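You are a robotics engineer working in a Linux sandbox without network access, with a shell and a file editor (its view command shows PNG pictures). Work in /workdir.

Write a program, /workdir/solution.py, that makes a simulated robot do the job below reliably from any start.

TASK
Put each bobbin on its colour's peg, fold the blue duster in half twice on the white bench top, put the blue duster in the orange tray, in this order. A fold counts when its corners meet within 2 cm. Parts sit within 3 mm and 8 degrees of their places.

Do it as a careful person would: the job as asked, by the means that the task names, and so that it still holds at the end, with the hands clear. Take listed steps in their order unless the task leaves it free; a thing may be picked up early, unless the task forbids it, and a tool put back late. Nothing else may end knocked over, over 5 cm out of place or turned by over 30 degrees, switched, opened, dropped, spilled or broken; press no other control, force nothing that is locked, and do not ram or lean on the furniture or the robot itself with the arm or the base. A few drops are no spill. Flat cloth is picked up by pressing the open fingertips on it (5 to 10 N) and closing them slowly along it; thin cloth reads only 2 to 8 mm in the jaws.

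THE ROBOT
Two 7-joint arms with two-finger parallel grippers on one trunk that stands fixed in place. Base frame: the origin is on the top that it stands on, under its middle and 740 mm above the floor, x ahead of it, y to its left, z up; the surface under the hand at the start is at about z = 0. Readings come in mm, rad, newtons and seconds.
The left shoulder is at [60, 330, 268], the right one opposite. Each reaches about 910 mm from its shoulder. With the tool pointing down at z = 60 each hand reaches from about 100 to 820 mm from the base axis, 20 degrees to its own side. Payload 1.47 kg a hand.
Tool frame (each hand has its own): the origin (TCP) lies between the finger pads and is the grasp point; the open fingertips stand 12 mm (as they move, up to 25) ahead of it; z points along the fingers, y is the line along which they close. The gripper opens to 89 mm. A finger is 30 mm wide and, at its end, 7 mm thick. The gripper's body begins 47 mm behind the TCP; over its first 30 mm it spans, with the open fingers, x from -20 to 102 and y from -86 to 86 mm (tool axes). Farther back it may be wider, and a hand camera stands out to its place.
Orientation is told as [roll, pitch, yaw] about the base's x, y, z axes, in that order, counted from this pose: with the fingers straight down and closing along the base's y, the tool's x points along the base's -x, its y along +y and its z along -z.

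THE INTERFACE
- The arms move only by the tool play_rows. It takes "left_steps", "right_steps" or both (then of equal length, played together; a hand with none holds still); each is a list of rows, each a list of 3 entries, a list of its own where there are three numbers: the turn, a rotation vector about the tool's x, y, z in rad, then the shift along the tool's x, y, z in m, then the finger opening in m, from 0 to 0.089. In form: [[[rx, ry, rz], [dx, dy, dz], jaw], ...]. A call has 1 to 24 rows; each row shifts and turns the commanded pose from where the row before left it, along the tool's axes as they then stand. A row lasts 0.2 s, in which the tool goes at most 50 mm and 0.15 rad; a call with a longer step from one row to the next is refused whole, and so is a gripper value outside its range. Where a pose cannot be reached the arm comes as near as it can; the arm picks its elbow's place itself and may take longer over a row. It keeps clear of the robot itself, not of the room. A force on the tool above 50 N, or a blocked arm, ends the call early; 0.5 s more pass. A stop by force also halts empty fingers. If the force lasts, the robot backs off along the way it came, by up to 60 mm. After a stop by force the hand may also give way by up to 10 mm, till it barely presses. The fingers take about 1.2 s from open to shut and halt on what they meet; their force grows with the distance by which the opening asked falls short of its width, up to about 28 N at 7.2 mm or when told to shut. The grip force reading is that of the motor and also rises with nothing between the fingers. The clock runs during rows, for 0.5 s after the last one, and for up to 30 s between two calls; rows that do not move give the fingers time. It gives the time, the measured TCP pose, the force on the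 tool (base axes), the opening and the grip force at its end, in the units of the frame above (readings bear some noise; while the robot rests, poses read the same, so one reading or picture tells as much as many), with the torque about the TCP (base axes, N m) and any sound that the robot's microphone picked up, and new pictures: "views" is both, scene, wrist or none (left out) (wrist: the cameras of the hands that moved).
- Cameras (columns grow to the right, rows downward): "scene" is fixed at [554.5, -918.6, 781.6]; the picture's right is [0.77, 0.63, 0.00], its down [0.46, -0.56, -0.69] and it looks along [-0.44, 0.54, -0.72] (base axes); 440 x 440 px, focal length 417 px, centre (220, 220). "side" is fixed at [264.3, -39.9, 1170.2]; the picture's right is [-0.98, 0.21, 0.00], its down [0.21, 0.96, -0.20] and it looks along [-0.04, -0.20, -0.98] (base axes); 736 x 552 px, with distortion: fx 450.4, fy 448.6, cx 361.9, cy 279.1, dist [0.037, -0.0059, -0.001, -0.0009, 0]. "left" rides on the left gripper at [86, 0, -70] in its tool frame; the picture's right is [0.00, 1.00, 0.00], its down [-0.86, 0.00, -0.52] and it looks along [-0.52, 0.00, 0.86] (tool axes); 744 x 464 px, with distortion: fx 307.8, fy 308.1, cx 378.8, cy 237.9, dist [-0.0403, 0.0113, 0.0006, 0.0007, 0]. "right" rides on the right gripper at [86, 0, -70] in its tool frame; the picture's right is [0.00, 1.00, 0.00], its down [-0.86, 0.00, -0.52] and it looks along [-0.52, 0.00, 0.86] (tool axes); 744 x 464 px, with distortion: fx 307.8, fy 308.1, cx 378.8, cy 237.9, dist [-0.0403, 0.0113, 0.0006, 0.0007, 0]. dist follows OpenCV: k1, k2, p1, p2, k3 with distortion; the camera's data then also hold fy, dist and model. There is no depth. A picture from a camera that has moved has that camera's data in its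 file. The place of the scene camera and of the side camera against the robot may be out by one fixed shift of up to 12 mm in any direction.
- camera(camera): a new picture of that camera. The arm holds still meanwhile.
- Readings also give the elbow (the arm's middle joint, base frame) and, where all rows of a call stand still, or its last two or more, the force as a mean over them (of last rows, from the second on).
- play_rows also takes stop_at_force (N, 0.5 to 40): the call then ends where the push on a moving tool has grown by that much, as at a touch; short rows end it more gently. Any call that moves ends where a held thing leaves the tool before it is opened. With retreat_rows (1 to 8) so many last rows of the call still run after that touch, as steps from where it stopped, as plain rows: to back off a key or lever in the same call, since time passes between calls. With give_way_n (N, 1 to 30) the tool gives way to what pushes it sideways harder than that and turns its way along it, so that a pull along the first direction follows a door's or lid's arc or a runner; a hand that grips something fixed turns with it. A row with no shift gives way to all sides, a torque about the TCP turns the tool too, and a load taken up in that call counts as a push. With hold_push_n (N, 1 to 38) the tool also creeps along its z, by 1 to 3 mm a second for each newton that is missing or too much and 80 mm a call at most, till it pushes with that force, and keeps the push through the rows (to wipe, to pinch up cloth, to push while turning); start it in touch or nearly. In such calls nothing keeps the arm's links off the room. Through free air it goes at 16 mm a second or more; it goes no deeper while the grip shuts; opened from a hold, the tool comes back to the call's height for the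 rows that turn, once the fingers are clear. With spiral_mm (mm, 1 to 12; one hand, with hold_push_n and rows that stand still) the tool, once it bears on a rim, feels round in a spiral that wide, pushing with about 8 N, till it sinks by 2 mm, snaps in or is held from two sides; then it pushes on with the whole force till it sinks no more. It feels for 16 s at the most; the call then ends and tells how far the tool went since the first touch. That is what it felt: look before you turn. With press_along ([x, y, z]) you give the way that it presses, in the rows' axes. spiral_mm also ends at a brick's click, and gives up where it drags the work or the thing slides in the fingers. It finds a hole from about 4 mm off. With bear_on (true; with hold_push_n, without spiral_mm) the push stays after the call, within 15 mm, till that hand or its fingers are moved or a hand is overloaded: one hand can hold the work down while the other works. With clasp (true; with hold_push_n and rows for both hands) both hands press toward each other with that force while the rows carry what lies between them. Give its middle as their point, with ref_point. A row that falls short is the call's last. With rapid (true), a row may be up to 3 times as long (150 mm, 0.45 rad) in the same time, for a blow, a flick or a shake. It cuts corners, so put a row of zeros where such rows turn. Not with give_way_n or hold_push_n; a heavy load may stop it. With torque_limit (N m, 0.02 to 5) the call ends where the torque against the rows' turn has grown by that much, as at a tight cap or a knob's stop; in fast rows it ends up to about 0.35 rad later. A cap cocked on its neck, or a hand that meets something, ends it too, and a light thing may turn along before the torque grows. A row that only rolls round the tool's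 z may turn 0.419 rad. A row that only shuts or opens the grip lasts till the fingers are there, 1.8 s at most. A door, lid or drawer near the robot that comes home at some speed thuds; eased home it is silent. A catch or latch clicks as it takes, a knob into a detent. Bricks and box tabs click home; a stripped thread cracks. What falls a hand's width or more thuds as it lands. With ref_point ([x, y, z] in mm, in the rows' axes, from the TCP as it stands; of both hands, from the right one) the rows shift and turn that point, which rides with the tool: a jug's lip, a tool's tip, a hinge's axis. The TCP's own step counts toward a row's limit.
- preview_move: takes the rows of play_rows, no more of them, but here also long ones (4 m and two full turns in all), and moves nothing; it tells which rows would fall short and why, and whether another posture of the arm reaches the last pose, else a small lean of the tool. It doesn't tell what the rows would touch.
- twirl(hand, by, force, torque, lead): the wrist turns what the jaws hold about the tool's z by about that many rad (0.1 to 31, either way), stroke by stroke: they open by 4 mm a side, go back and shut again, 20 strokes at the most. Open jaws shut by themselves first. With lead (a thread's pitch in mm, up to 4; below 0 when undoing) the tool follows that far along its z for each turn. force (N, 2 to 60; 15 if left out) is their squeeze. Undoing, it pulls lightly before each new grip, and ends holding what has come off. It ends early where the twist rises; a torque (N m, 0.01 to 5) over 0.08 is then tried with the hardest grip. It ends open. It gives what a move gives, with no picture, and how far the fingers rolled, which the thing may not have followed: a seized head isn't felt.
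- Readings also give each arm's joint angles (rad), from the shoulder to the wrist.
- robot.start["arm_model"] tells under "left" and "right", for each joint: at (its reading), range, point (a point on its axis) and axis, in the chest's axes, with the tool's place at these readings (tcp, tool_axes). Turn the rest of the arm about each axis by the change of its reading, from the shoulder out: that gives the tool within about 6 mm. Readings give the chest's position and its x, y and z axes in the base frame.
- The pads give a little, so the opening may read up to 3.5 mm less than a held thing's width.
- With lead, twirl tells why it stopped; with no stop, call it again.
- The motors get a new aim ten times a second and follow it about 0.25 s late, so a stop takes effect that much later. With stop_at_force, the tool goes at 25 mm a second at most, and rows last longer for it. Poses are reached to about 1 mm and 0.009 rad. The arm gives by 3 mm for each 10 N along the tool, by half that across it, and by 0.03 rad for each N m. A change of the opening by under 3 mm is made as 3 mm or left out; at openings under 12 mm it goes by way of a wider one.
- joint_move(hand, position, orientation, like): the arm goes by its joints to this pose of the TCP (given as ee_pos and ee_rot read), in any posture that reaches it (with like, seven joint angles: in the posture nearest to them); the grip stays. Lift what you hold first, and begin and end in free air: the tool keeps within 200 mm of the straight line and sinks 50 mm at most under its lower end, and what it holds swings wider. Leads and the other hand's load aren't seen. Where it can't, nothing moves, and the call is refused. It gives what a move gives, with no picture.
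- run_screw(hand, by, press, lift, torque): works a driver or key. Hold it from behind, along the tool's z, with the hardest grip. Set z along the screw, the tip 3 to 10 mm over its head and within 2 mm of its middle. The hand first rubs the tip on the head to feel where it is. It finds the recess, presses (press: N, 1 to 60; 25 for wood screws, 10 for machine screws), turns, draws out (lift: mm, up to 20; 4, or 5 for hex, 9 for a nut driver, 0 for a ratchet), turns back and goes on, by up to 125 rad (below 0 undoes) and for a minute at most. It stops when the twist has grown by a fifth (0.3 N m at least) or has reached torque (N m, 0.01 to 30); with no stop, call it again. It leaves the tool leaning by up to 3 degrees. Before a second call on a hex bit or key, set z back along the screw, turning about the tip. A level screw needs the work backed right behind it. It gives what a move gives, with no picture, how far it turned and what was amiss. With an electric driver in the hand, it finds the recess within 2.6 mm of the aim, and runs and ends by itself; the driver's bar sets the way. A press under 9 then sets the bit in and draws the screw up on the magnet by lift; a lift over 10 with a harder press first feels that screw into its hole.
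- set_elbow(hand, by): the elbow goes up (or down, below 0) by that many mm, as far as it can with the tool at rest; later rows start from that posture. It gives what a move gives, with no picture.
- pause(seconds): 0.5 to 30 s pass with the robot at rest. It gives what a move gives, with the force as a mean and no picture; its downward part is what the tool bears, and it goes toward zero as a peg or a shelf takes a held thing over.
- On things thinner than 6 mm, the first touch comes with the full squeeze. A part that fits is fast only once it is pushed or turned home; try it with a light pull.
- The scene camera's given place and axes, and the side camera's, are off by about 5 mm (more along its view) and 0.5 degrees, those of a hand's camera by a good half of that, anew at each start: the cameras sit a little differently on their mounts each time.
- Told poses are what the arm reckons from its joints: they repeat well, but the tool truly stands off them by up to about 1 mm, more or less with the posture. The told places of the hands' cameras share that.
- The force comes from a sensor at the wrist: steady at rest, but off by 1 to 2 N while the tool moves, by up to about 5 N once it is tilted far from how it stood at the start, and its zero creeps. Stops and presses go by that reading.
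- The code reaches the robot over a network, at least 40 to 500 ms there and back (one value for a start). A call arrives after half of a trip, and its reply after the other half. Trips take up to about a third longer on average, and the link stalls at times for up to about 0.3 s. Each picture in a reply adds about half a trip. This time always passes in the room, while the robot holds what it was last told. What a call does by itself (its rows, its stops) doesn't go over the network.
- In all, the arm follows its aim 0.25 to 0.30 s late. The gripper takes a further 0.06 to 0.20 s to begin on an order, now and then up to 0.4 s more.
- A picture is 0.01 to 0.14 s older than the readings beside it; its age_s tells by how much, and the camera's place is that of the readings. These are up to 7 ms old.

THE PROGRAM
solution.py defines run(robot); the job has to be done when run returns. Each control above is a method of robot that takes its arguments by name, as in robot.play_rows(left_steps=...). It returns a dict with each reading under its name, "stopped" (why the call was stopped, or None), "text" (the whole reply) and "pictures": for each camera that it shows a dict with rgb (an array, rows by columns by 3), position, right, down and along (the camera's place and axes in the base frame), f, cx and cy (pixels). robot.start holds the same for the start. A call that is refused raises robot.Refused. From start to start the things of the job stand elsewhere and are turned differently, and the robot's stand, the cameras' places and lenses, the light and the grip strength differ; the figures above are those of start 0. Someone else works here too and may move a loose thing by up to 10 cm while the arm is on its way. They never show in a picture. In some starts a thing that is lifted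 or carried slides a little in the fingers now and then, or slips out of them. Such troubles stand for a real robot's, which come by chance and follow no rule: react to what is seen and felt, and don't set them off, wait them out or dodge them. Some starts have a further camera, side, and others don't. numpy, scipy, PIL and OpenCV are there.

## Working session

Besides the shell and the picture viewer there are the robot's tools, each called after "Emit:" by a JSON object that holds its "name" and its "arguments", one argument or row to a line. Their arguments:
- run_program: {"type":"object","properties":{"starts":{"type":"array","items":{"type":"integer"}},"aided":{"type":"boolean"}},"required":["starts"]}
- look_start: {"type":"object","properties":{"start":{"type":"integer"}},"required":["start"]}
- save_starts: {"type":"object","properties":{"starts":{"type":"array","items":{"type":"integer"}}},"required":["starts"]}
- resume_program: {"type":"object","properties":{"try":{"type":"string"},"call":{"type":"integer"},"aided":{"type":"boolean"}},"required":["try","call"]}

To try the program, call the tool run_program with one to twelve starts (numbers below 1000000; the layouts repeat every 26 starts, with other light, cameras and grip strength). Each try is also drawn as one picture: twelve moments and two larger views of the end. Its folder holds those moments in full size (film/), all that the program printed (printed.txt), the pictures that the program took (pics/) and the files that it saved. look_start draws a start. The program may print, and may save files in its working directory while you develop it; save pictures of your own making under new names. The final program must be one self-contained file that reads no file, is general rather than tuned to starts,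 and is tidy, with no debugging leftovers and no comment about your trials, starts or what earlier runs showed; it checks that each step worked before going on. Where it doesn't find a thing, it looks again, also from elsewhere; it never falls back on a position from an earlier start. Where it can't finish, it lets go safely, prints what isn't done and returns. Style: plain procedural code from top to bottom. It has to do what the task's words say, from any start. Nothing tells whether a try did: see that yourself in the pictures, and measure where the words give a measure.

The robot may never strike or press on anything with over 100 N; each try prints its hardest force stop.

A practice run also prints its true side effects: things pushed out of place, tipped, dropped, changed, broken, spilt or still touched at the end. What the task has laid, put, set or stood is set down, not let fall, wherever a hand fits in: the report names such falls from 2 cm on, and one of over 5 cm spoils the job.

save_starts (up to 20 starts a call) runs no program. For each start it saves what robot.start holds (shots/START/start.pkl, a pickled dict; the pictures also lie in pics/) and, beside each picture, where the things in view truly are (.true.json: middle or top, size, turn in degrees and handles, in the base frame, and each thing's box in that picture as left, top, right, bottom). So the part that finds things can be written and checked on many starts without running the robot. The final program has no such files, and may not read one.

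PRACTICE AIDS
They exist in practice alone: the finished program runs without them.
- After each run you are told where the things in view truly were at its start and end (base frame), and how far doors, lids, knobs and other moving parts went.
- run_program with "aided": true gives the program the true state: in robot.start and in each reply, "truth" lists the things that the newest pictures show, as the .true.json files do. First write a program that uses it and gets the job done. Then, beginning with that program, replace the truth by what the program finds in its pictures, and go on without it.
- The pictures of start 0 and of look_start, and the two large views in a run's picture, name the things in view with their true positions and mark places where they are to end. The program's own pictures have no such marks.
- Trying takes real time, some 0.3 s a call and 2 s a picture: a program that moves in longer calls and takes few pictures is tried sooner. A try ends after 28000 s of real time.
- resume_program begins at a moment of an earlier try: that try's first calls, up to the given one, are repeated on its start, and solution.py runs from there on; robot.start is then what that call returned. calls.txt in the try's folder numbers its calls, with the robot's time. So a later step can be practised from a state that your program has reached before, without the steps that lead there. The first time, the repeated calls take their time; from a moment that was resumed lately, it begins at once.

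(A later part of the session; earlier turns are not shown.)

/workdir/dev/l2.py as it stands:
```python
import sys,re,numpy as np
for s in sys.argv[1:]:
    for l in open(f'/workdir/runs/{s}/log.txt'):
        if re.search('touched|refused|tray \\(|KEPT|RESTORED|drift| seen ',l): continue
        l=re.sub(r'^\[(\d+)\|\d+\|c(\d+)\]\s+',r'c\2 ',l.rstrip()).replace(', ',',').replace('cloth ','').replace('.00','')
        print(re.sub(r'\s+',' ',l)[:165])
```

Emit:
{"name": "resume_program", "arguments": {
  "try": "028_start6",
  "call": 345,
  "aided": true
}}

```text
start 6: the program ran to its end; ended at 713 s after 65 calls; force stops 0; side effects: none; picture: runs/030_start6/film.png
truly, at the start (base frame, mm): bobbin holder middle [65.0, -575.0, 24.0], turned -81.0 degrees; red wire bobbin middle [318.0, -352.0, 23.0], turned 164.0 degrees; white wire bobbin middle [199.0, -453.0, 23.0], turned 115.0 degrees; green wire bobbin middle [412.0, -632.0, 23.0], turned 101.0 degrees; blue wire bobbin middle [197.0, -535.0, 23.0], turned -91.0 degrees; black wire bobbin middle [240.0, -322.0, 23.0], turned -150.0 degrees; yellow wire bobbin middle [413.0, -450.0, 23.0], turned 79.0 degrees; blue duster middle [370.0, -168.0, 22.0], its own corners [[358.0, -209.0, 1.0], [272.0, -123.0, 1.0], [432.0, -167.0, 1.0], [373.0, -247.0, 14.0]], 21% lying open; white bench top top [160.0, -210.0, 0.0], turned 90.0 degrees; cloth tray top [310.0, 175.0, 4.0], turned 90.0 degrees; orange tray middle [310.0, 175.0, 14.0], turned 90.0 degrees
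truly, at the end (base frame, mm): bobbin holder middle [65.0, -575.0, 24.0], turned -80.0 degrees; red wire bobbin middle [20.0, -514.0, 33.0], turned 66.0 degrees; white wire bobbin middle [32.0, -581.0, 33.0], turned 56.0 degrees; green wire bobbin middle [43.0, -647.0, 33.0], turned 54.0 degrees; blue wire bobbin middle [87.0, -502.0, 33.0], turned -115.0 degrees; black wire bobbin middle [99.0, -570.0, 33.0], turned 113.0 degrees; yellow wire bobbin middle [110.0, -637.0, 33.0], turned 20.0 degrees; blue duster middle [325.0, 185.0, 9.0], its own corners [[416.0, 85.0, 18.0], [416.0, 113.0, 5.0], [421.0, 91.0, 11.0], [416.0, 84.0, 7.0]], 26% lying open; white bench top top [160.0, -210.0, 0.0], turned 90.0 degrees; cloth tray top [310.0, 175.0, 4.0], turned 90.0 degrees; orange tray middle [310.0, 175.0, 14.0], turned 90.0 degrees
```

```bash
cd /workdir && python3 dev/l2.py 030_start6; awk '{printf "%s:%s ",$2,$3}' runs/030_start6/cams.txt
```

```text
c4 survey ((312,-266,1),(304,-266,14),(293,-271,7),(306,-272,11)) 0.26 top 24
c4 ends 510.33 ([ 488. -111.9],[ 489.5 -245. ])
c9 corner left [478.8 -79.9] 1 ([482.1 -73.9],0.81,(103.50,120),(90.41,7.44,2.33))
c16 pinched left ((322,-247,1),(315,-246,14),(305,-250,5),(317,-251,10)) 0.25 top 26 l=[469,-91,7]/6.4
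c18 slid ((354,-216,1),(348,-214,14),(337,-219,7),(349,-220,11)) 0.25 top 26 l=[504,-57,7]/6.4
c29 survey ((354,-216,1),(347,-214,14),(336,-219,7),(349,-220,11)) 0.25 top 22
c29 outline 2 ((527,-42),(522,-230),(334,-220),(339,-30)) [187.3 188.3 190.1 188.3] 1.10
c29 ends 510.95 ([534.5 -74.3],[ 537.5 -197.6])
c32 edge pose left 45 [533.3 -61.8 25.3]
c35 edge pose right 55 [ 535.7 -210.1 22.4]
c39 scoop (5.30,(0,-0.10,2.50)) (5.30,(-1.50,-0.40,4))
c42 scooped ((359,-219,1),(354,-217,14),(343,-222,8),(355,-223,11)) 0.25 top 27 l=[518,-74,10]/5.3 r=[519,-198,11]/5.3
c46 tray again () [313. 178.5 0. ]
c49 ridge hangs ((476,83,72),(463,110,64),(470,87,60),(468,83,70)) 0.06 top 260 l=[479,241,234]/4.0 r=[479,115,236]/4.0
c52 ridge laid ((417,88,18),(416,117,5),(423,94,11),(418,88,7)) 0.23 top 45 l=[260,241,20]/4.4 r=[259,117,21]/5.3
c65 survey ((416,85,18),(416,113,5),(421,91,11),(416,84,7)) 0.26 top 38
c65 outline 2 ((423,274),(412,85),(226,91),(218,280)) [189.9 186.9 189. 205. ] 1.10
c65 SPREAD (29,31) True
4:right 9:left 16:scene 18:scene 29:right 37:left 38:right 40:left 41:right 42:scene 45:left 46:right 49:scene 52:scene 65:right 
```

```bash
cd /workdir && wc -l src/*.py dev/*.py && cat src/00_head.py src/10_arm.py
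```

```text
    85 src/00_head.py
   233 src/10_arm.py
   307 src/20_see.py
   405 src/30_bobbins.py
   148 src/40_cloth_see.py
   523 src/50_cloth.py
    24 src/90_main.py
    52 dev/bob_aided.py
    18 dev/ch.py
    17 dev/e1.py
    17 dev/e2.py
    16 dev/e3.py
    16 dev/e4.py
    96 dev/e5.py
    92 dev/e6.py
    11 dev/e7.py
    16 dev/e8.py
    26 dev/e9.py
    12 dev/kin0.py
     6 dev/l2.py
    12 dev/lg.py
    72 dev/lib0.py
    74 dev/mock.py
    53 dev/off.py
    63 dev/prelude.py
    15 dev/pv.py
    10 dev/st.py
    19 dev/t1.py
     7 dev/t10.py
    22 dev/t11.py
     5 dev/t12.py
    21 dev/t13.py
    14 dev/t14.py
    11 dev/t15.py
     7 dev/t16.py
    22 dev/t17.py
    22 dev/t18.py
     7 dev/t19.py
    16 dev/t2.py
    10 dev/t20.py
     6 dev/t21.py
    11 dev/t22.py
    14 dev/t23.py
    15 dev/t24.py
    19 dev/t3.py
    12 dev/t30.py
    19 dev/t31.py
    22 dev/t4.py
    15 dev/t5.py
     8 dev/t6.py
     9 dev/t7.py
    23 dev/t8.py
    13 dev/t9.py
    24 dev/vis0.py
     7 dev/x1.py
    17 dev/x10.py
    10 dev/x11.py
    17 dev/x2.py
    27 dev/x3.py
     6 dev/x4.py
    19 dev/x5.py
    27 dev/x6.py
    31 dev/x7.py
    29 dev/x8.py
    25 dev/x9.py
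  3027 total
"""Bobbins onto their pegs, then the duster is spread, folded twice and laid in the tray.

Lengths are in mm and angles in degrees, in the base frame, unless a name says otherwise.
"""
import itertools

import cv2
import numpy as np
from scipy import ndimage
from scipy.optimize import least_squares, linear_sum_assignment
from scipy.spatial.transform import Rotation

HANDS = ("left", "right")
DOWN = np.diag([-1.0, 1.0, -1.0])
UP = np.array([0.0, 0.0, 1.0])
OPEN = 89.0

COLOURS = ("red", "yellow", "green", "blue", "white", "black")
HUES = {"red": (0, 17), "copper": (-37, 14), "yellow": (-80, 17), "green": (-141, 22), "blue": (122, 24)}
BOBBIN_RADIUS, BOBBIN_HEIGHT, BORE_RADIUS, WINDING_RADIUS = 20.5, 46.0, 5.0, 18.0
PLATE_TOP, PEG_TOP, DISC_RADIUS = 10.0, 48.0, 28.0
PEG_GRID = np.array([(u, v) for v in (-34.0, 34.0) for u in (-68.0, 0.0, 68.0)])
PLATE_HALF = np.array([104.0, 70.0])
GRIP_HEIGHT, SKIM, HOVER = 43.0, 10.0, 118.0
BENCH_DEPTH = 680.0
MAP_CORNER, MAP_CELL = np.array([-250.0, -950.0]), 5.0
TRAY_HALF, TRAY_FLOOR, TRAY_RIM = 136.0, 4.0, 28.0
ALONG_STRIPES, ACROSS_STRIPES, DUSTER = 391.0, 377.0, 384.0
FINGER_REACH, PINCH_JAW = 25.0, 60.0
TUNE = {"push": 7, "jaw1": 64.0, "jaw2": 68.0, "jut": 30.0, "drawn": 17.0, "gathered": 29.0, "release": 45.0, "rounds": 20,
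        "mode1": "P", "bias1": (0, 15), "spread": ((-35, 305), (0, 300), (140, 265), (262, 170), (295, 100), (300, 25))}

now = {}


class GiveUp(Exception):
    """A step cannot be finished."""


# ---------------------------------------------------------------- geometry

def vec(*values):
    return np.array(values, float)


def at(xy, z):
    return vec(xy[0], xy[1], z)


def norm(v):
    return float(np.linalg.norm(v))


def unit(v):
    return v / max(norm(v), 1e-9)


def heading(v):
    return float(np.degrees(np.arctan2(v[1], v[0])))


def toward(angle):
    return vec(np.cos(np.radians(angle)), np.sin(np.radians(angle)))


def across(v):
    return vec(-v[1], v[0])


def wrap(angle):
    return (angle + 180.0) % 360.0 - 180.0


def plane_turn(angle):
    return np.array([toward(angle), toward(angle + 90.0)]).T


def pointing(yaw, pitch=0.0, roll=0.0):
    """Tool axes; with a positive pitch the fingers lean toward the camera's side and lift it."""
    return Rotation.from_euler("xyz", [roll, pitch, yaw], degrees=True).as_matrix() @ DOWN


def turn_between(a, b):
    return Rotation.from_matrix(a.T @ b).as_rotvec()


# ---------------------------------------------------------------- arm model

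def spin(axis, angle):
    k = np.array([[0, -axis[2], axis[1]], [axis[2], 0, -axis[0]], [-axis[1], axis[0], 0]])
    return np.eye(3) + np.sin(angle) * k + (1 - np.cos(angle)) * (k @ k)


def read_arm_model(start):
    for hand in HANDS:
        told = start["arm_model"][hand]
        axes = np.array(told["axis"], float)
        now[hand + " arm"] = {
            "at": np.array(told["at"]), "range": np.array(told["range"]), "point": np.array(told["point"]),
            "axis": axes / np.linalg.norm(axes, axis=1, keepdims=True), "tcp": np.array(told["tcp"]),
            "tool": np.array(told["tool_axes"]).T, "chest": np.array(start["chest position"], float)}


def foot(hand):
    """Where the arm stands on the bench."""
    return now[hand + " arm"]["point"][0][:2]


def forward(hand, joints):
    """Tool place, tool axes, and each joint's point and axis."""
    arm = now[hand + " arm"]
    turn, shift, points, axes = np.eye(3), arm["chest"], [], []
    for axis, point, change in zip(arm["axis"], arm["point"], joints - arm["at"]):
        points.append(turn @ point + shift)
        axes.append(turn @ axis)
        step = spin(axis, change)
        shift = shift + turn @ (point - step @ point)
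        turn = turn @ step
    return turn @ arm["tcp"] + shift, turn @ arm["tool"], np.array(points), np.array(axes)


def inverse(hand, place, axes, seed):
    """Joint angles for a pose, with the elbow swung as in the seed; None if out of reach."""
    joints, free = np.array(seed, float), [0, 1, 3, 4, 5, 6]
    limits = now[hand + " arm"]["range"]
    for _ in range(25):
        tcp, tool, points, joint_axes = forward(hand, joints)
        sine = np.cross(tool.T, axes.T).sum(axis=0) / 2
        twist = sine if np.trace(tool.T @ axes) > 2 else tool @ turn_between(tool, axes)
        error = np.concatenate([(place - tcp) / 300, twist])
        if norm(error) < 1e-3:
            joints = (joints + np.pi) % (2 * np.pi) - np.pi
            inside = np.all(joints > limits[:, 0] + 0.02) and np.all(joints < limits[:, 1] - 0.02)
            return joints if inside else None
        jacobian = np.vstack([np.cross(joint_axes, tcp - points).T / 300, joint_axes.T])[:, free]
        step = jacobian.T @ np.linalg.solve(jacobian @ jacobian.T + 1e-3 * np.eye(6), error)
        joints[free] += step * min(1.0, 0.5 / np.abs(step).max())
    return None


HAND_BALLS = np.array([(0, 0, -115, 45), (0, 35, -70, 32), (0, -35, -70, 32), (86, 0, -82, 27), (50, 0, -115, 22),
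                       (0, 42, -35, 20), (0, -42, -35, 20), (0, 22, 5, 17), (0, -22, 5, 17)], float)


def arm_balls(hand, joints):
    """Balls (x, y, z, radius) round the arm; the last ones, from the wrist on, make up the hand."""
    tcp, tool, points, axes = forward(hand, joints)
    shoulder, upper, elbow, wrist, flange = points[[0, 2, 3, 4, 6]]
    links = [((shoulder + upper) / 2, 65), (upper, 58), (elbow + 55 * axes[3], 65), (elbow - 55 * axes[3], 65),
             (0.7 * elbow + 0.3 * wrist, 62), (0.35 * elbow + 0.65 * wrist, 62),
             (wrist, 62), (flange - 90 * tool[:, 2], 50), (flange - 20 * tool[:, 2], 46)]
    links = np.array([(*centre, radius) for centre, radius in links])
    return np.vstack([links, np.column_stack([HAND_BALLS[:, :3] @ tool.T + tcp, HAND_BALLS[:, 3]])])


TRUNK_BALLS = np.array([(0, 0, 30, 52), (35, 0, 105, 36), (-20, 0, 105, 36), (-75, 0, 115, 38), (-140, 0, 960, 110)]
                       + [(-(z - 100) / 6, 0, z, 22) for z in range(130, 900, 30)], float)


def gap_between(a, b):
    return float((np.linalg.norm(a[:, None, :3] - b[None, :, :3], axis=2) - a[:, None, 3] - b[None, :, 3]).min())


def clearance(hand, joints, other=None):
    """Least distance from the arm to the wall, the trunk, its own column and the other arm."""
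    balls = arm_balls(hand, joints)
    column = np.array([(*foot(hand), z, 50) for z in (20, 60, 100, 140, 180)] + [(*foot(hand), 260, 46)])
    off_bench = np.maximum(balls[:12, 2], balls[:12, 0] - now["front"]) - balls[:12, 3]
    gaps = [(balls[:, 0] - balls[:, 3]).min() - (now["front"] - BENCH_DEPTH) - 5,
            gap_between(balls, TRUNK_BALLS), gap_between(balls[6:], column), off_bench.min()]
    if other is not None:
        gaps.append(gap_between(balls, other))
    return min(gaps)


def other_hand(hand):
    return HANDS[hand == "left"]


def other_balls(hand):
    return arm_balls(other_hand(hand), joints_of(other_hand(hand)))


def unfolded(joints):
    """Whether the arm is open enough for its elbow to swing either way, as it may in rows."""
    return joints[1] > -0.6 and joints[3] < 2.9


def posture(hand, place, axes, other=None, margin=8.0):
    """A clear elbow-up posture for a pose, or None."""
    sense = now[hand + " arm"]["axis"][0][2]
    azimuth = heading((place - 200 * axes[:, 2])[:2] - foot(hand))
    roll = wrap(sense * (azimuth + 180 - heading(-across(axes[:2, 1]))))
    joints = inverse(hand, place, axes, vec(sense * np.radians(azimuth), -0.2, 0.0, 2.2, 0.0, 1.1, np.radians(roll)))
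    return joints if joints is not None and clearance(hand, joints, other) > margin else None


# ---------------------------------------------------------------- moving

def place_of(hand):
    return np.array(now["reading"][hand + "_ee_pos"], float)


def axes_of(hand):
    return Rotation.from_euler("xyz", now["reading"][hand + "_ee_rot"]).as_matrix() @ DOWN


def joints_of(hand):
    return np.array(now["reading"][hand + "_joint angles"], float)


def gap_of(hand):
    return now["reading"][hand + "_finger_gap"]


def rows_along(hand, way, counts):
    """Rows through the way's (place, axes, opening) marks; None keeps a value."""
    place, axes, jaw, rows = place_of(hand), axes_of(hand), now[hand + " jaw"], []
    for (next_place, next_axes, next_jaw), count in zip(way, counts):
        shift = np.zeros(3) if next_place is None else (next_place - place) / count
        turn = np.zeros(3) if next_axes is None else turn_between(axes, next_axes) / count
        for opening in np.linspace(jaw, jaw if next_jaw is None else next_jaw, count + 1)[1:]:
            rows.append([turn.tolist(), (axes.T @ shift / 1000).tolist(), float(opening) / 1000])
            place, axes, jaw = place + shift, axes @ Rotation.from_rotvec(turn).as_matrix(), opening
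    return rows


def row_counts(ways, step, least):
    counts = np.full(len(next(iter(ways.values()))), least)
    for hand, way in ways.items():
        place, axes = place_of(hand), axes_of(hand)
        for i, (next_place, next_axes, _) in enumerate(way):
            next_place, next_axes = place if next_place is None else next_place, axes if next_axes is None else next_axes
            counts[i] = np.ceil(max(counts[i], norm(next_place - place) / step, norm(turn_between(axes, next_axes)) / 0.14))
            place, axes = next_place, next_axes
    return counts


def move(ways, step=45.0, least=1, **options):
    """Plays the hands' ways together. Returns why it was stopped, or None."""
    counts = row_counts(ways, step, least)
    rows = {hand: rows_along(hand, way, counts) for hand, way in ways.items()}
    for first in range(0, counts.sum(), 24):
        steps = {hand + "_steps": rows[hand][first:first + 24] for hand in rows}
        now["reading"] = now["robot"].play_rows(**steps, **options)
        for hand in rows:
            now[hand + " jaw"] = steps[hand + "_steps"][-1][2] * 1000
        if now["reading"]["stopped"]:
            break
    return now["reading"]["stopped"]


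def go(hand, place=None, axes=None, jaw=None, **options):
    return move({hand: [(place, axes, jaw)]}, **options)


def reachable(hand, way):
    """Whether the way can be played from where the hand is, with the arm clear."""
    joints = inverse(hand, *way[-1][:2], joints_of(hand))
    if joints is None or clearance(hand, joints) < 3:
        return False
    rows = rows_along(hand, way, [max(1, 20 // len(way))] * len(way))
    return "short" not in now["robot"].preview_move(**{hand + "_steps": rows})["text"]


def sweep_is_clear(hand, first, last, lowest):
    other = other_balls(hand)
    least = min(5.0, clearance(hand, first, other) - 2)
    for joints in np.linspace(first, last, int(np.abs(last - first).max() / 0.12) + 3)[1:-1]:
        if clearance(hand, joints, other) < least or forward(hand, joints)[0][2] < lowest:
            return False
    return True


def travel(hand, place, axes, goal=None, lowest=None):
    """Takes the hand through free air to a pose, by its joints. Returns whether it got there."""
    other = other_balls(hand)
    goal = posture(hand, place, axes, other) if goal is None else goal
    if goal is None:
        return False
    first = joints_of(hand)
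    lowest = min(place[2], place_of(hand)[2]) - 8 if lowest is None else lowest
    ends = []
    for joints in (first, goal):
        tcp, tool = forward(hand, joints)[:2]
        radial = tcp[:2] - foot(hand)
        detours = [at(foot(hand) + unit(radial) * reach, max(tcp[2], lowest) + lift) + vec(ahead, 0, 0)
                   for reach, lift, ahead in ((norm(radial), 70, 0), (360, 90, 0), (norm(radial), 70, 130), (330, 200, 100))]
        ends.append([q for q in (posture(hand, p, tool, other) for p in detours) if q is not None])
    routes = [[]] + [[q] for q in ends[0] + ends[1]] + [list(pair) for pair in itertools.product(*ends)]
    for route in routes:
        stations = [first] + route + [goal]
        if all(sweep_is_clear(hand, a, b, lowest) for a, b in zip(stations, stations[1:])):
            if all(sweep(hand, a, b) for a, b in zip(stations, stations[1:])):
                return go(hand, place, axes) is None if norm(place_of(hand) - place) > 4 else True
            if norm(joints_of(hand) - first) > 0.05:
                return False
    return False


def sweep(hand, first, last):
    """Turns the joints evenly from one posture to another; rows take over where that is refused."""
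    span = np.abs(last - first)[:6].max()
    tcp, tool = forward(hand, last)[:2]
    if span < 1.1:
        try:
            now["reading"] = now["robot"].joint_move(
                hand=hand, position=tcp.tolist(), like=last.tolist(),
                orientation=Rotation.from_matrix(tool @ DOWN).as_euler("xyz").tolist())
            trace("?sweep", now["reading"]["stopped"], tcp, np.round(joints_of(hand), 2).tolist())
            return not now["reading"]["stopped"]
        except now["robot"].Refused:
            trace("refused", hand, tcp, np.round(last, 2).tolist(), span)
            if span < 0.3:
                way = [(*forward(hand, joints)[:2], None) for joints in np.linspace(first, last, 4)[1:]]
                return reachable(hand, way) and not move({hand: way})
    middle = (first + last) / 2
    return sweep(hand, first, middle) and sweep(hand, middle, last)
```

```bash
cd /workdir && cat src/50_cloth.py | head -520
```

```text
# ---------------------------------------------------------------- handling cloth

def view_from_above(hand, y):
    """A view of the bench's front part, left and right of y; None if the hand cannot get there."""
    rise(hand, 110)
    y = np.clip(y, foot(hand)[1] - 480, foot(hand)[1] + 480)
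    for back, height, pitch in ((70, 350, -2), (50, 350, 0), (110, 290, 8)):
        if travel(hand, vec(now["front"] - back, y, height), pointing(180, pitch)):
            return look(hand)
    return None


def find_tray():
    for hand, y in (("left", now["tray"][1]), ("left", 400), ("left", 0), ("right", 100)):
        park(other_hand(hand))
        view = view_from_above(hand, y)
        tray = view and see_tray(view)
        if tray is not None:
            now["tray"] = tray
            return
    raise GiveUp("the tray is not in sight")


def find_duster(hand="right"):
    """Looks at all of the duster from above."""
    park(other_hand(hand))
    go(hand, jaw=OPEN)
    best = None
    for y in (None, None, -500, -150, 200, None):
        view = view_from_above(hand, now["duster y"] if y is None else y)
        duster = view and see_duster(view)
        if duster and (best is None or duster["area"] > 0.9 * best["area"]):
            best, now["duster y"], now["edge"] = duster, duster["middle"][1], see_front(view)
            if duster["area"] > 12000 and duster["hidden"].mean() < 0.03 and abs(now["duster y"] - place_of(hand)[1]) < 170:
                break
    if best is None:
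        raise GiveUp("the duster is not in sight")
    cloth_log("survey", best)
    return best


def holds_cloth(hand):
    return now[hand + " jaw"] == 0 and gap_of(hand) > 0.5


def grip_of(hand):
    """Where the fingertips are, and the hand's yaw."""
    return vec(*(place_of(hand) + FINGER_REACH * axes_of(hand)[:, 2]), now[hand + " yaw"])


def carry_pose(hand, grip, lean):
    """The tool pose for a grip (x, y, z, yaw), leaning to the hand's own side, and tilted as far as the arm needs."""
    radial = grip[:2] - foot(hand)
    yaw = heading(radial) + 180 + np.clip(grip[3] - heading(radial) - 180, -165, 165)
    leaning = spin(vec(-side_of(hand), 0, 0), np.radians(lean)) @ pointing(yaw)
    tilts = (0, -10, 10, -20, 20, -30, 30, -40, 40, 50, 60, 70)
    for margin, tilt in (*itertools.product((28, 10, -100), tilts), (0, 0)):
        axes = spin(at(-across(unit(radial)), 0), np.radians(tilt)) @ leaning
        place = grip[:3] - FINGER_REACH * axes[:, 2]
        joints = posture(hand, place, axes, margin=margin)
        if joints is not None and (margin < 28 or unfolded(joints)):
            break
    return place, axes, None


def carry(paths, step=30.0, lean=0.0, **options):
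    """Takes the fingertips of one hand or both through their grips (x, y, z, yaw). Tells whether the cloth is still held."""
    paths = {hand: np.vstack([grip_of(hand), *path]) for hand, path in paths.items()}
    lengths = np.max([np.linalg.norm(np.diff(path[:, :3], axis=0), axis=1) for path in paths.values()], axis=0)
    grips = {hand: np.vstack([np.linspace(a, b, int(length / 90) + 2)[1:] for a, b, length in zip(path, path[1:], lengths)])
             for hand, path in paths.items()}
    if len(grips) == 2:
        lean = np.clip((280 - np.abs(grips["left"] - grips["right"])[:, 1]) / 8, 0, 28)
    stopped = move({hand: [carry_pose(hand, *mark) for mark in zip(grips[hand], np.broadcast_to(lean, len(grips[hand])))]
                    for hand in grips}, step, **options)
    for hand, path in paths.items():
        now[hand + " yaw"] = path[-1, 3]
    return all(holds_cloth(hand) for hand in paths) and (not stopped or "stop_at_force" in options)


def let_go(hands, opening=PINCH_JAW):
    move({hand: [(None, None, opening)] for hand in hands}, least=8)
    move({hand: [(place_of(hand) + 30 * UP, None, None)] for hand in hands}, 12.0)
    carry({hand: [grip_of(hand) + (0, 0, 70, 0)] for hand in hands})


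def off_holder(x, y):
    """The nearest place, to the left or ahead, at which the fingers can come down beside the holder."""
    places = (vec(x, y) + distance * way for distance in itertools.count(0, 5) for way in (vec(0, 1), vec(0.5, 0.5), vec(0.4, 0)))
    return next(xy for xy in places if not on_holder(xy, 48) and norm(xy - foot("right")) > 125)


def put_down():
    """Lowers whatever cloth is still held to the bench, and opens both hands."""
    holding = [hand for hand in HANDS if holds_cloth(hand)]
    for hand in HANDS:
        if hand not in holding:
            go(hand, jaw=OPEN)
            park(hand)
    if holding:
        grips = {hand: grip_of(hand) for hand in holding}
        middle = np.mean([grip[1] for grip in grips.values()])
        shift = np.clip(middle, now["tray"][1] - 520, now["tray"][1] - 300) - middle
        if max(grip[2] for grip in grips.values()) > 45:
            carry({hand: [(*off_holder(now["front"] - 170, y + shift), level, yaw) for level in (max(z / 2, 25), 25)]
                   for hand, (_, y, z, yaw) in grips.items()})
        let_go(holding)


def finger_space(xy, inward, jaw, margin=4):
    """Whether open fingers round a point stay on the bench, off the holder and off the tray's rim."""
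    fingers = xy + np.array([s * inward + t * across(inward) for s in np.linspace(-1, 1, 4) * (jaw / 2 + 8) for t in (-15, 0, 15)])
    beyond = np.abs((fingers - now["tray"][:2]) @ plane_turn(now["tray"][2])) - (TRAY_HALF - 15)
    off_tray = np.linalg.norm(np.maximum(beyond, 0), axis=1).min() > 15 + margin or beyond.max() < 0
    return xy[0] < now["front"] - 8 - margin and not on_holder(fingers, 2 + margin).any() and off_tray


def over(xy, z, axes):
    """The tool's place at a height, with the lowest part of its fingertips above a point."""
    return at(xy - FINGER_REACH * axes[:2, 2] + 11 * np.clip(axes[2, 0] / 0.15, -1, 1) * axes[:2, 0], z)


def pinch_plans(hand, xy, inward, jaw):
    """The ways (yaw, pitch, hover posture) in which a hand can pinch at a point, closing along a direction; upright ones first."""
    outward = heading(xy - foot(hand)) + 180
    turns = sorted((wrap(heading(inward) + side - outward) for side in (90, -90)), key=abs)
    for pitch, turn in itertools.product((0, -9, 9, -18, 18), turns):
        if abs(turn) < 155 and finger_space(xy, inward, jaw):
            axes = pointing(outward + turn, pitch)
            joints = hover_posture(hand, over(xy, 20, axes), axes)
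            if joints is not None:
                yield outward + turn, pitch, joints


def close_look(hand, xy, plan):
    """Hovers over a point with the fingers ready, and gives the duster as seen from there; or None."""
    rise(hand, 110)
    go(hand, jaw=PINCH_JAW)
    now[hand + " yaw"], axes = plan[0], pointing(*plan[:2])
    return see_duster(look(hand)) if travel(hand, over(xy, HOVER, axes), axes, plan[2], HOVER - 10) else None


def pinch(hand, xy, inward, pitch, jaw, lift=20.0):
    """Presses the open fingertips on the cloth, closes them along it and lifts a little. Tells whether it is held."""
    now[hand + " yaw"] += wrap(2 * (heading(inward) + 90 - now[hand + " yaw"])) / 2
    axes = pointing(now[hand + " yaw"], pitch)
    go(hand, over(xy, 80, axes), axes, jaw)
    go(hand, over(xy, 58, axes), axes, stop_at_force=5)
    go(hand, over(xy, 10, axes), axes, step=5.0, stop_at_force=3)
    trace("touched", hand, place_of(hand), inward, pitch)
    press = {"hold_push_n": TUNE["push"], "press_along": (axes.T @ -UP).tolist()}
    go(hand, least=2, **press)
    go(hand, jaw=0.0, least=10, **press)
    go(hand, place_of(hand) + lift * UP, step=9.0)
    cloth_log("pinched " + hand)
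    if not holds_cloth(hand):
        let_go([hand])
    return holds_cloth(hand)


def corner_near(duster, xy, reach):
    corners = [corner for corner in (duster["corners"] if duster else []) if norm(corner["tip"] - xy) < reach]
    return max(corners, key=lambda corner: corner["score"] - norm(corner["tip"] - xy) / 60, default=None)


def pinch_point(corner):
    """Where to pinch a corner along its middle line, so that the outer finger comes down just beyond its tip."""
    return corner["tip"] + (PINCH_JAW / 2 - 8) * corner["inward"]


def corner_plan(hand, corner):
    return next(pinch_plans(hand, pinch_point(corner), corner["inward"], PINCH_JAW), None)


def pinch_corner(hand, corner, plan, lift=20.0):
    """Looks closely at a corner and pinches it. Tells whether it is held."""
    duster = close_look(hand, pinch_point(corner), plan)
    seen = corner_near(duster, corner["tip"], 45 if corner["score"] > 0.3 else 25)
    trace("corner", hand, corner["tip"], corner["score"], seen and (seen["tip"], seen["score"], seen["lengths"], seen["why"]))
    if seen is None and duster:
        nearest = min(duster["outline"], key=lambda point: norm(point - corner["tip"]))
        seen = {**corner, "tip": nearest} if norm(nearest - corner["tip"]) < 25 else None
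    if seen is None or not finger_space(pinch_point(seen), seen["inward"], PINCH_JAW, -2):
        return False
    return pinch(hand, pinch_point(seen), seen["inward"], plan[1], PINCH_JAW, lift)


def pinch_best(hand, corners, merit):
    """Pinches the best corner within reach, passing over places where that has failed. Tells whether it is held."""
    def worth(corner):
        return merit(corner) - 0.5 * sum(norm(corner["tip"] - tip) < 30 for tip in now["missed"])

    for corner in sorted(corners, key=worth, reverse=True):
        plan = corner_plan(hand, corner)
        if plan:
            now["missed"] = [] if pinch_corner(hand, corner, plan) else now["missed"] + [corner["tip"]]
            return holds_cloth(hand)
    return False


# ---------------------------------------------------------------- spreading

def pointedness(duster, corner):
    """How far a corner stands out of the duster, from 0 to 1."""
    return 1 - np.sum(np.linalg.norm(duster["inner"] - corner["tip"], axis=1) < 50) * 1.5 ** 2 / (np.pi * 50 ** 2 / 2)


def draw_out():
    """Hangs the duster from the right hand and lays it down drawn out, so that a corner trails. Tells whether it is still held."""
    first = min(now["tray"][1] - TRAY_HALF - 40, 150)
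    lanes = (now["front"] - back for back in range(150, 80, -5))
    x = next((x for x in lanes if not on_holder(grid((x, first - 560), (x + 1, first), 20.0), 50).any()), now["front"] - 80)
    top, y = np.sqrt(2) * DUSTER - 5, grip_of("right")[1]
    if not carry({"right": [(x, y, 330, 180), (x, (y + first) / 2, top, 180), (x, first, top, 180)]}, 40.0):
        return False
    now["reading"] = now["robot"].pause(seconds=1.0)
    cloth_log("hanging")
    path = ((15, top - 35), (190, top - 150), (520, 60), (570, 25), (535, 22))
    return carry({"right": [(x, first - ahead, z, 180) for ahead, z in path]})


def take_trailing_corner(hand, y, way):
    """With the free hand, pinches the corner that lies farthest along a way. Tells whether both hands then hold."""
    for _ in range(3):
        view = view_from_above(hand, y)
        duster = view and see_duster(view)
        if duster:
            cloth_log("trailing", duster)
            end = (duster["outline"] @ way).max()
            corners = [corner for corner in duster["corners"]
                       if corner["tip"] @ way > end - 90 and norm(corner["tip"] - grip_of(other_hand(hand))[:2]) > 170]
            if pinch_best(hand, corners, lambda corner: corner["score"] + corner["tip"] @ way / 80):
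                break
    return all(holds_cloth(hand) for hand in HANDS)


def beside_tray(half):
    """The y of the middle of a place beside the tray and clear of the holder, for hands so far to each side of it."""
    for gap in (55, 44, 34, 24, 14):
        y = now["tray"][1] - TRAY_HALF - gap - max(half + 16, ALONG_STRIPES / 2)
        if not on_holder(grid((now["front"] - 250, y - ALONG_STRIPES / 2), (now["front"], y), 10.0)).any():
            break
    return y


def spreading_place():
    """The y at which to spread the duster, so that its right hem is not too near the right arm's foot for a pinch."""
    for y in beside_tray(0) - np.arange(0, 170, 8):
        if on_holder(grid((now["front"] - 250, y - ALONG_STRIPES / 2 - 20), (now["front"], y), 10.0)).any():
            break
        if norm(vec(now["front"] - 222, y - 176) - foot("right")) > 243:
            return y
    return beside_tray(0)


def abreast(y, back, z, half, yaws):
    """Grips for both hands, to each side of a y, so far back from the bench's front edge."""
    places = {hand: (now["front"] - back, y + side_of(hand) * half) for hand in HANDS}
    return {hand: vec(*(off_holder(*xy) if z < 105 else xy), z, yaws[hand]) for hand, xy in places.items()}


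def carry_both(stations, step=30.0, **options):
    return carry({hand: [station[hand] for station in stations] for hand in HANDS}, step, **options)


def hang_taut(longest):
    """Lifts the duster between the hands and draws it taut. Gives half their distance and their yaws; None if it is lost."""
    span = (grip_of("left") - grip_of("right"))[:2]
    yaws = {hand: now[hand + " yaw"] + 90 - heading(span) for hand in HANDS}
    lifted = {hand: grip_of(hand) + (0, 0, 100, 0) for hand in HANDS}
    half = min(norm(span), longest) / 2 - 5
    if not carry_both([lifted, abreast(beside_tray(half), 60, DUSTER, half, yaws)], 35.0):
        return None
    middle = (grip_of("left") + grip_of("right")) / 2
    apart = {hand: vec(middle[0], middle[1] + side_of(hand) * longest / 2, *grip_of(hand)[2:]) for hand in HANDS}
    if not carry_both([apart], 2.5, stop_at_force=4):
        return None
    half = (grip_of("left") - grip_of("right"))[1] / 2 - 5 * bool(now["reading"]["stopped"])
    trace("stretched", half, now["reading"]["stopped"] is not None, now["reading"]["left_contact_force"], now["reading"]["right_contact_force"])
    cloth_log("taut")
    return half, yaws


def lay_slantwise(half, yaws):
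    """Lays down a duster that hangs from opposite corners, with the other two toward the front."""
    depth = min(DUSTER ** 2 / (2 * half + 55), DUSTER - 45)
    path = ((10, depth + 30, 0), (25, depth + 10, 0), (90, depth - 35, 0), (235, max(depth - 200, 80), 0), (245, 70, 0), (235, 22, 10))
    return carry_both([abreast(beside_tray(half), back, z, half - slack, yaws) for back, z, slack in path], 22.0)


def spread_out(half, yaws):
    """Draws the hanging duster over the bench's front edge, which smooths it, until its front part lies flat."""
    y = now["duster y"] = spreading_place()
    if carry_both([abreast(y, -35, DUSTER, half, yaws)], 20.0):
        now["reading"] = now["robot"].pause(seconds=1.5)
        carry_both([abreast(y, back, z, half, yaws) for back, z in TUNE["spread"]], 20.0)
        cloth_log("spread")


def take_from_heap(duster):
    """Gets two neighbouring corners into the hands: what trails when the duster is laid down is a corner."""
    if not pinch_best("right", duster["corners"], lambda corner: pointedness(duster, corner) - 0.3 * corner["score"]):
        return False
    if not draw_out() or not take_trailing_corner("left", grip_of("right")[1] + 400, vec(0, 1)):
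        return False
    hung = hang_taut(np.sqrt(2) * DUSTER - 55)
    if not hung or not lay_slantwise(*hung):
        return False
    let_go(["right"])
    return take_trailing_corner("right", grip_of("left")[1] - 250, vec(1, 0))


def choose_pair(duster):
    """Two corners, or a corner and a point on its hem, for the left and the right hand, each with its pinch plan."""
    ranked = []
    for left, right in itertools.permutations(duster["corners"], 2):
        span = left["tip"] - right["tip"]
        sure, other = sorted((left["score"], right["score"]), reverse=True)
        if 220 < norm(span) < DUSTER + 20 and span[1] > 0.4 * norm(span):
            hem, whole = hem_between(duster, left, right), norm(span) > DUSTER - 35
            ahead = (left["tip"][0] + right["tip"][0]) / 2 - duster["middle"][0]
            if other > 0.5 or (hem > 0.65 and (sure > 0.5 or whole)):
                ranked.append((sure + other + hem + whole + norm(span) / 500 + np.clip(ahead / 200, -0.5, 0.5), left, right))
    for merit, left, right in sorted(ranked, key=lambda entry: -entry[0]):
        plans = [corner_plan("left", left), corner_plan("right", right)]
        trace("pair", merit, [(c["tip"], c["score"]) for c in (left, right)], [plan and plan[0] for plan in plans])
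        if all(plans) and gap_between(arm_balls("left", plans[0][2]), arm_balls("right", plans[1][2])) > 25:
            return {"left": (left, plans[0]), "right": (right, plans[1])}
    return None


def take_pair(pair):
    """Pinches a corner with each hand; the first gives slack for the second to gather. Tells whether both are held."""
    park("right")
    if not pinch_corner("left", *pair["left"]):
        return False
    slack = 15 * unit(pair["right"][0]["tip"] - grip_of("left")[:2])
    return carry({"left": [grip_of("left") + (*slack, 0, 0)]}, 10.0) and pinch_corner("right", *pair["right"]) and holds_cloth("left")


def spread(duster):
    """Takes the duster by two neighbouring corners and lays it out."""
    pair = choose_pair(duster) if duster["area"] > 0.3 * DUSTER ** 2 and now["pairs in a row"] < 3 else None
    now["pairs in a row"] = now["pairs in a row"] + 1 if pair else 0
    hung = (take_pair(pair) if pair else take_from_heap(duster)) and hang_taut(DUSTER - 30)
    if hung:
        spread_out(*hung)


# ---------------------------------------------------------------- folding

def has_moved(duster, seen):
    drift = np.linalg.norm(seen["outline"][~seen["hidden"]][::5, None] - duster["outline"], axis=2).min(axis=1)
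    trace("drift", np.percentile(drift, [25, 50, 75, 90]))
    return np.percentile(drift, 50) > 12


def plan_near(yaw, hand, xy, inward, jaw):
    return next((plan for plan in pinch_plans(hand, xy, inward, jaw) if abs(wrap(plan[0] - yaw)) < 90), None)


def take_ridge(duster, pinches, jaw, yaws):
    """Pinches the duster at both ends of a line, one hand after the other, turned alike. Tells whether both hold."""
    park("right")
    yaw = next((yaw for yaw in yaws if all(plan_near(yaw, hand, *spot, jaw) for hand, spot in zip(HANDS, pinches))), None)
    for hand, (xy, inward) in zip(HANDS, pinches):
        plan = yaw and plan_near(yaw, hand, xy, inward, jaw)
        seen = plan and close_look(hand, xy, plan)
        trace("edge", hand, xy, plan and plan[:2], bool(seen))
        if not seen or (hand == "left" and has_moved(duster, seen)) or not pinch(hand, xy, inward, plan[1], jaw, 8.0):
            return False
        if hand == "left" and norm(pinches[0][0] - pinches[1][0]) < 250:
            carry({hand: [grip_of(hand)]}, 10.0, lean=35.0)
    return holds_cloth("left")


def carry_ridge(stations, step):
    """Takes the held fold of the duster through stations: its middle, its height, and the heading it faces."""
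    span = (grip_of("left") - grip_of("right"))[:2]
    return carry({hand: [(*(xy + side_of(hand) * norm(span) / 2 * toward(facing + 90)), z, now[hand + " yaw"] + wrap(facing + 90 - heading(span)))
                         for xy, z, facing in stations] for hand in HANDS}, step)


def lift_ridge():
    middle, facing = (grip_of("left") + grip_of("right"))[:2] / 2, heading(grip_of("left") - grip_of("right")) - 90
    return carry_ridge([(middle, 90, facing), (middle, DUSTER / 2 + 25, facing)], 14.0)


def draw_in(edge, facing, floor, overhang, inside):
    """Hangs the free ends over an edge (x, y, z) and draws them so far inside it, onto a floor. Tells whether the duster was held till then."""
    depth = DUSTER / 2 - TUNE["gathered"]
    arc = [(depth - overhang) * toward(angle) for angle in (90, 65, 42, 24)]
    path = [(-30, depth + 45), (-30, depth - overhang), *arc, (depth + inside - 25, floor - edge[2] + 28), (depth + inside, floor - edge[2] + 12)]
    stations = [(edge[:2] - back * toward(facing), edge[2] + z, facing) for back, z in path]
    laid = carry_ridge(stations[:1], 20.0) and now["robot"].pause(seconds=1.5)
    cloth_log("ridge hangs")
    laid = laid and carry_ridge(stations[1:], 14.0)
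    cloth_log("ridge laid")
    if laid:
        let_go(HANDS, TUNE["release"])
    return laid


def fold_first(duster, hems):
    """Lifts the duster along its middle, so that its halves hang together, and lays it down."""
    jaw = TUNE["jaw1"]
    if TUNE["mode1"] == "P":
        pinches, yaws = [(middle + 14 * inward, across(inward)) for middle, inward in hems], (90, 270)
    else:
        pinches = [(middle + (jaw / 2 - 8) * inward + bias * side_of(hand) * across(inward), inward)
                   for hand, bias, (middle, inward) in zip(HANDS, TUNE["bias1"], hems)]
        yaws = (180,)
    if not take_ridge(duster, pinches, jaw, yaws) or not lift_ridge():
        return False
    now["duster y"] = beside_tray(0)
    return draw_in(vec(now["front"], now["duster y"], 0), 0.0, 0.0, 45.0, 35.0)


def fold_again(duster):
    """Does the same across the halved duster, and turns it by a quarter on the way."""
    front_left, front_right, back_right, back_left = quadrangle_of(duster)
    front, back = (front_left + front_right) / 2, (back_left + back_right) / 2
    ahead = unit(front - back)
    pinches = [(back + 14 * ahead, across(ahead)), (front - 16 * ahead, across(ahead))]
    edge = vec(now["front"], now["tray"][1] - TRAY_HALF - 35 - DUSTER / 4, 0)
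    return take_ridge(duster, pinches, TUNE["jaw2"], (180,)) and lift_ridge() and draw_in(edge, 0.0, 0.0, 45.0, 25.0)


def fold_ends(duster):
    """The two points of the second fold, which lies in front, at which the hands take it."""
    outline, corners = duster["outline"], quadrangle_of(duster)
    ys = [corners[0][1] - 32, corners[1][1] + 32]
    return [vec(outline[np.abs(outline[:, 1] - y) < 12, 0].max(), y) for y in ys]


def slide_over_edge(duster):
    """Draws the folded duster along its diagonal, by the corner that joins all its layers, till its fold juts out over the edge."""
    front_left, _, back_right, _ = quadrangle_of(duster)
    corner = {"tip": front_left, "inward": unit(back_right - front_left), "score": 1.0}
    short = now["edge"] + TUNE["jut"] - np.mean(fold_ends(duster), axis=0)[0]
    park("right")
    plan = corner_plan("left", corner)
    if plan and pinch_corner("left", corner, plan, 8.0):
        shift = (short - TUNE["drawn"]) * corner["inward"] / corner["inward"][0]
        carry({"left": [grip_of("left") + (*shift, 0, 0)]}, 8.0)
        cloth_log("slid")
        let_go(["left"])


def take_at_edge(ends):
    """Takes a fold that juts out over the edge by its faces, with one finger of each hand under it. Tells whether both hold."""
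    poses = {}
    for hand, (_, y) in zip(HANDS, ends):
        go(hand, jaw=70.0)
        for roll in (55, 50, 45):
            axes = spin(vec(0, 1, 0), np.radians(roll)) @ spin(vec(-side_of(hand), 0, 0), np.radians(30)) @ pointing(90)
            place = vec(now["edge"] + 7, y, 10) - FINGER_REACH * axes[:, 2]
            if posture(hand, place + (18, 0, -18), axes) is not None and travel(hand, place + (18, 0, 90), axes):
                poses[hand], now[hand + " yaw"] = (place, axes), 90.0
                trace("edge pose", hand, roll, place)
                break
    if len(poses) == 2 and not move({hand: [(place + (out, 0, -18), axes, None) for out in (18, 0)]
                                     for hand, (place, axes) in poses.items()}, stop_at_force=6):
        look("left"); look("right")
        move({hand: [(*pose, 0.0)] for hand, pose in poses.items()}, least=10)
        trace("scoop", *[(gap_of(h), now["reading"][h + "_contact_force"]) for h in HANDS]); look("left"); look("right"); cloth_log("scooped")
    return all(holds_cloth(hand) for hand in HANDS)


def lay_in_tray(ends):
    """Takes the folded duster by its second fold and draws it into the tray over its rim."""
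    if not take_at_edge(ends) or not lift_ridge():
        return False
    if not carry_ridge([(now["tray"][:2], 300, now["tray"][2])], 22.0):
        return False
    seen = [tray for tray in (see_tray(look(hand)) for hand in HANDS) if tray is not None]
    trace("tray again", seen, now["tray"])
    if seen and norm(seen[-1][:2] - now["tray"][:2]) > 10:
        now["tray"] = seen[-1]
    rim = at(now["tray"][:2] + TRAY_HALF * toward(now["tray"][2]), TRAY_RIM)
    return draw_in(rim, now["tray"][2], TRAY_FLOOR, 20.0, 28.0)


def is_folded(duster, folds):
    """Whether the duster has the outline that so many folds give it."""
    corners = quadrangle_of(duster)
    sides = np.linalg.norm(corners - np.roll(corners, -1, axis=0), axis=1)
    fill = duster["area"] / cv2.contourArea(corners.astype(np.float32))
    trace("outline", folds, corners.round().tolist(), sides, fill)
    return np.abs(sides - DUSTER / vec(folds, 2, folds, 2)).max() < TUNE.get("slack", 25) and abs(fill - 1) < TUNE.get("slack", 25) / 250


def in_tray(duster):
    return np.abs((duster["outline"] - now["tray"][:2]) @ plane_turn(now["tray"][2])).max() < TRAY_HALF - 4


def fold_duster():
    """Looks at the duster and takes the next step, until it lies in the tray folded twice; a spoilt fold is done afresh."""
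    find_tray()
    now["duster y"], folds = now["tray"][1] - 350, 0
    for _ in range(TUNE["rounds"]):
        duster = find_duster()
        if folds and not is_folded(duster, folds):
            folds = 0
        keep(f"folds{folds}_{_}")
        if folds == 0:
            pinches = hem_middles(duster)
            if pinches:
                folds += fold_first(duster, pinches)
            else:
                spread(duster)
        elif folds == 1:
            folds += fold_again(duster)
        elif in_tray(duster):
            return
        else:
            find_tray()
            if lay_in_tray(duster):
```

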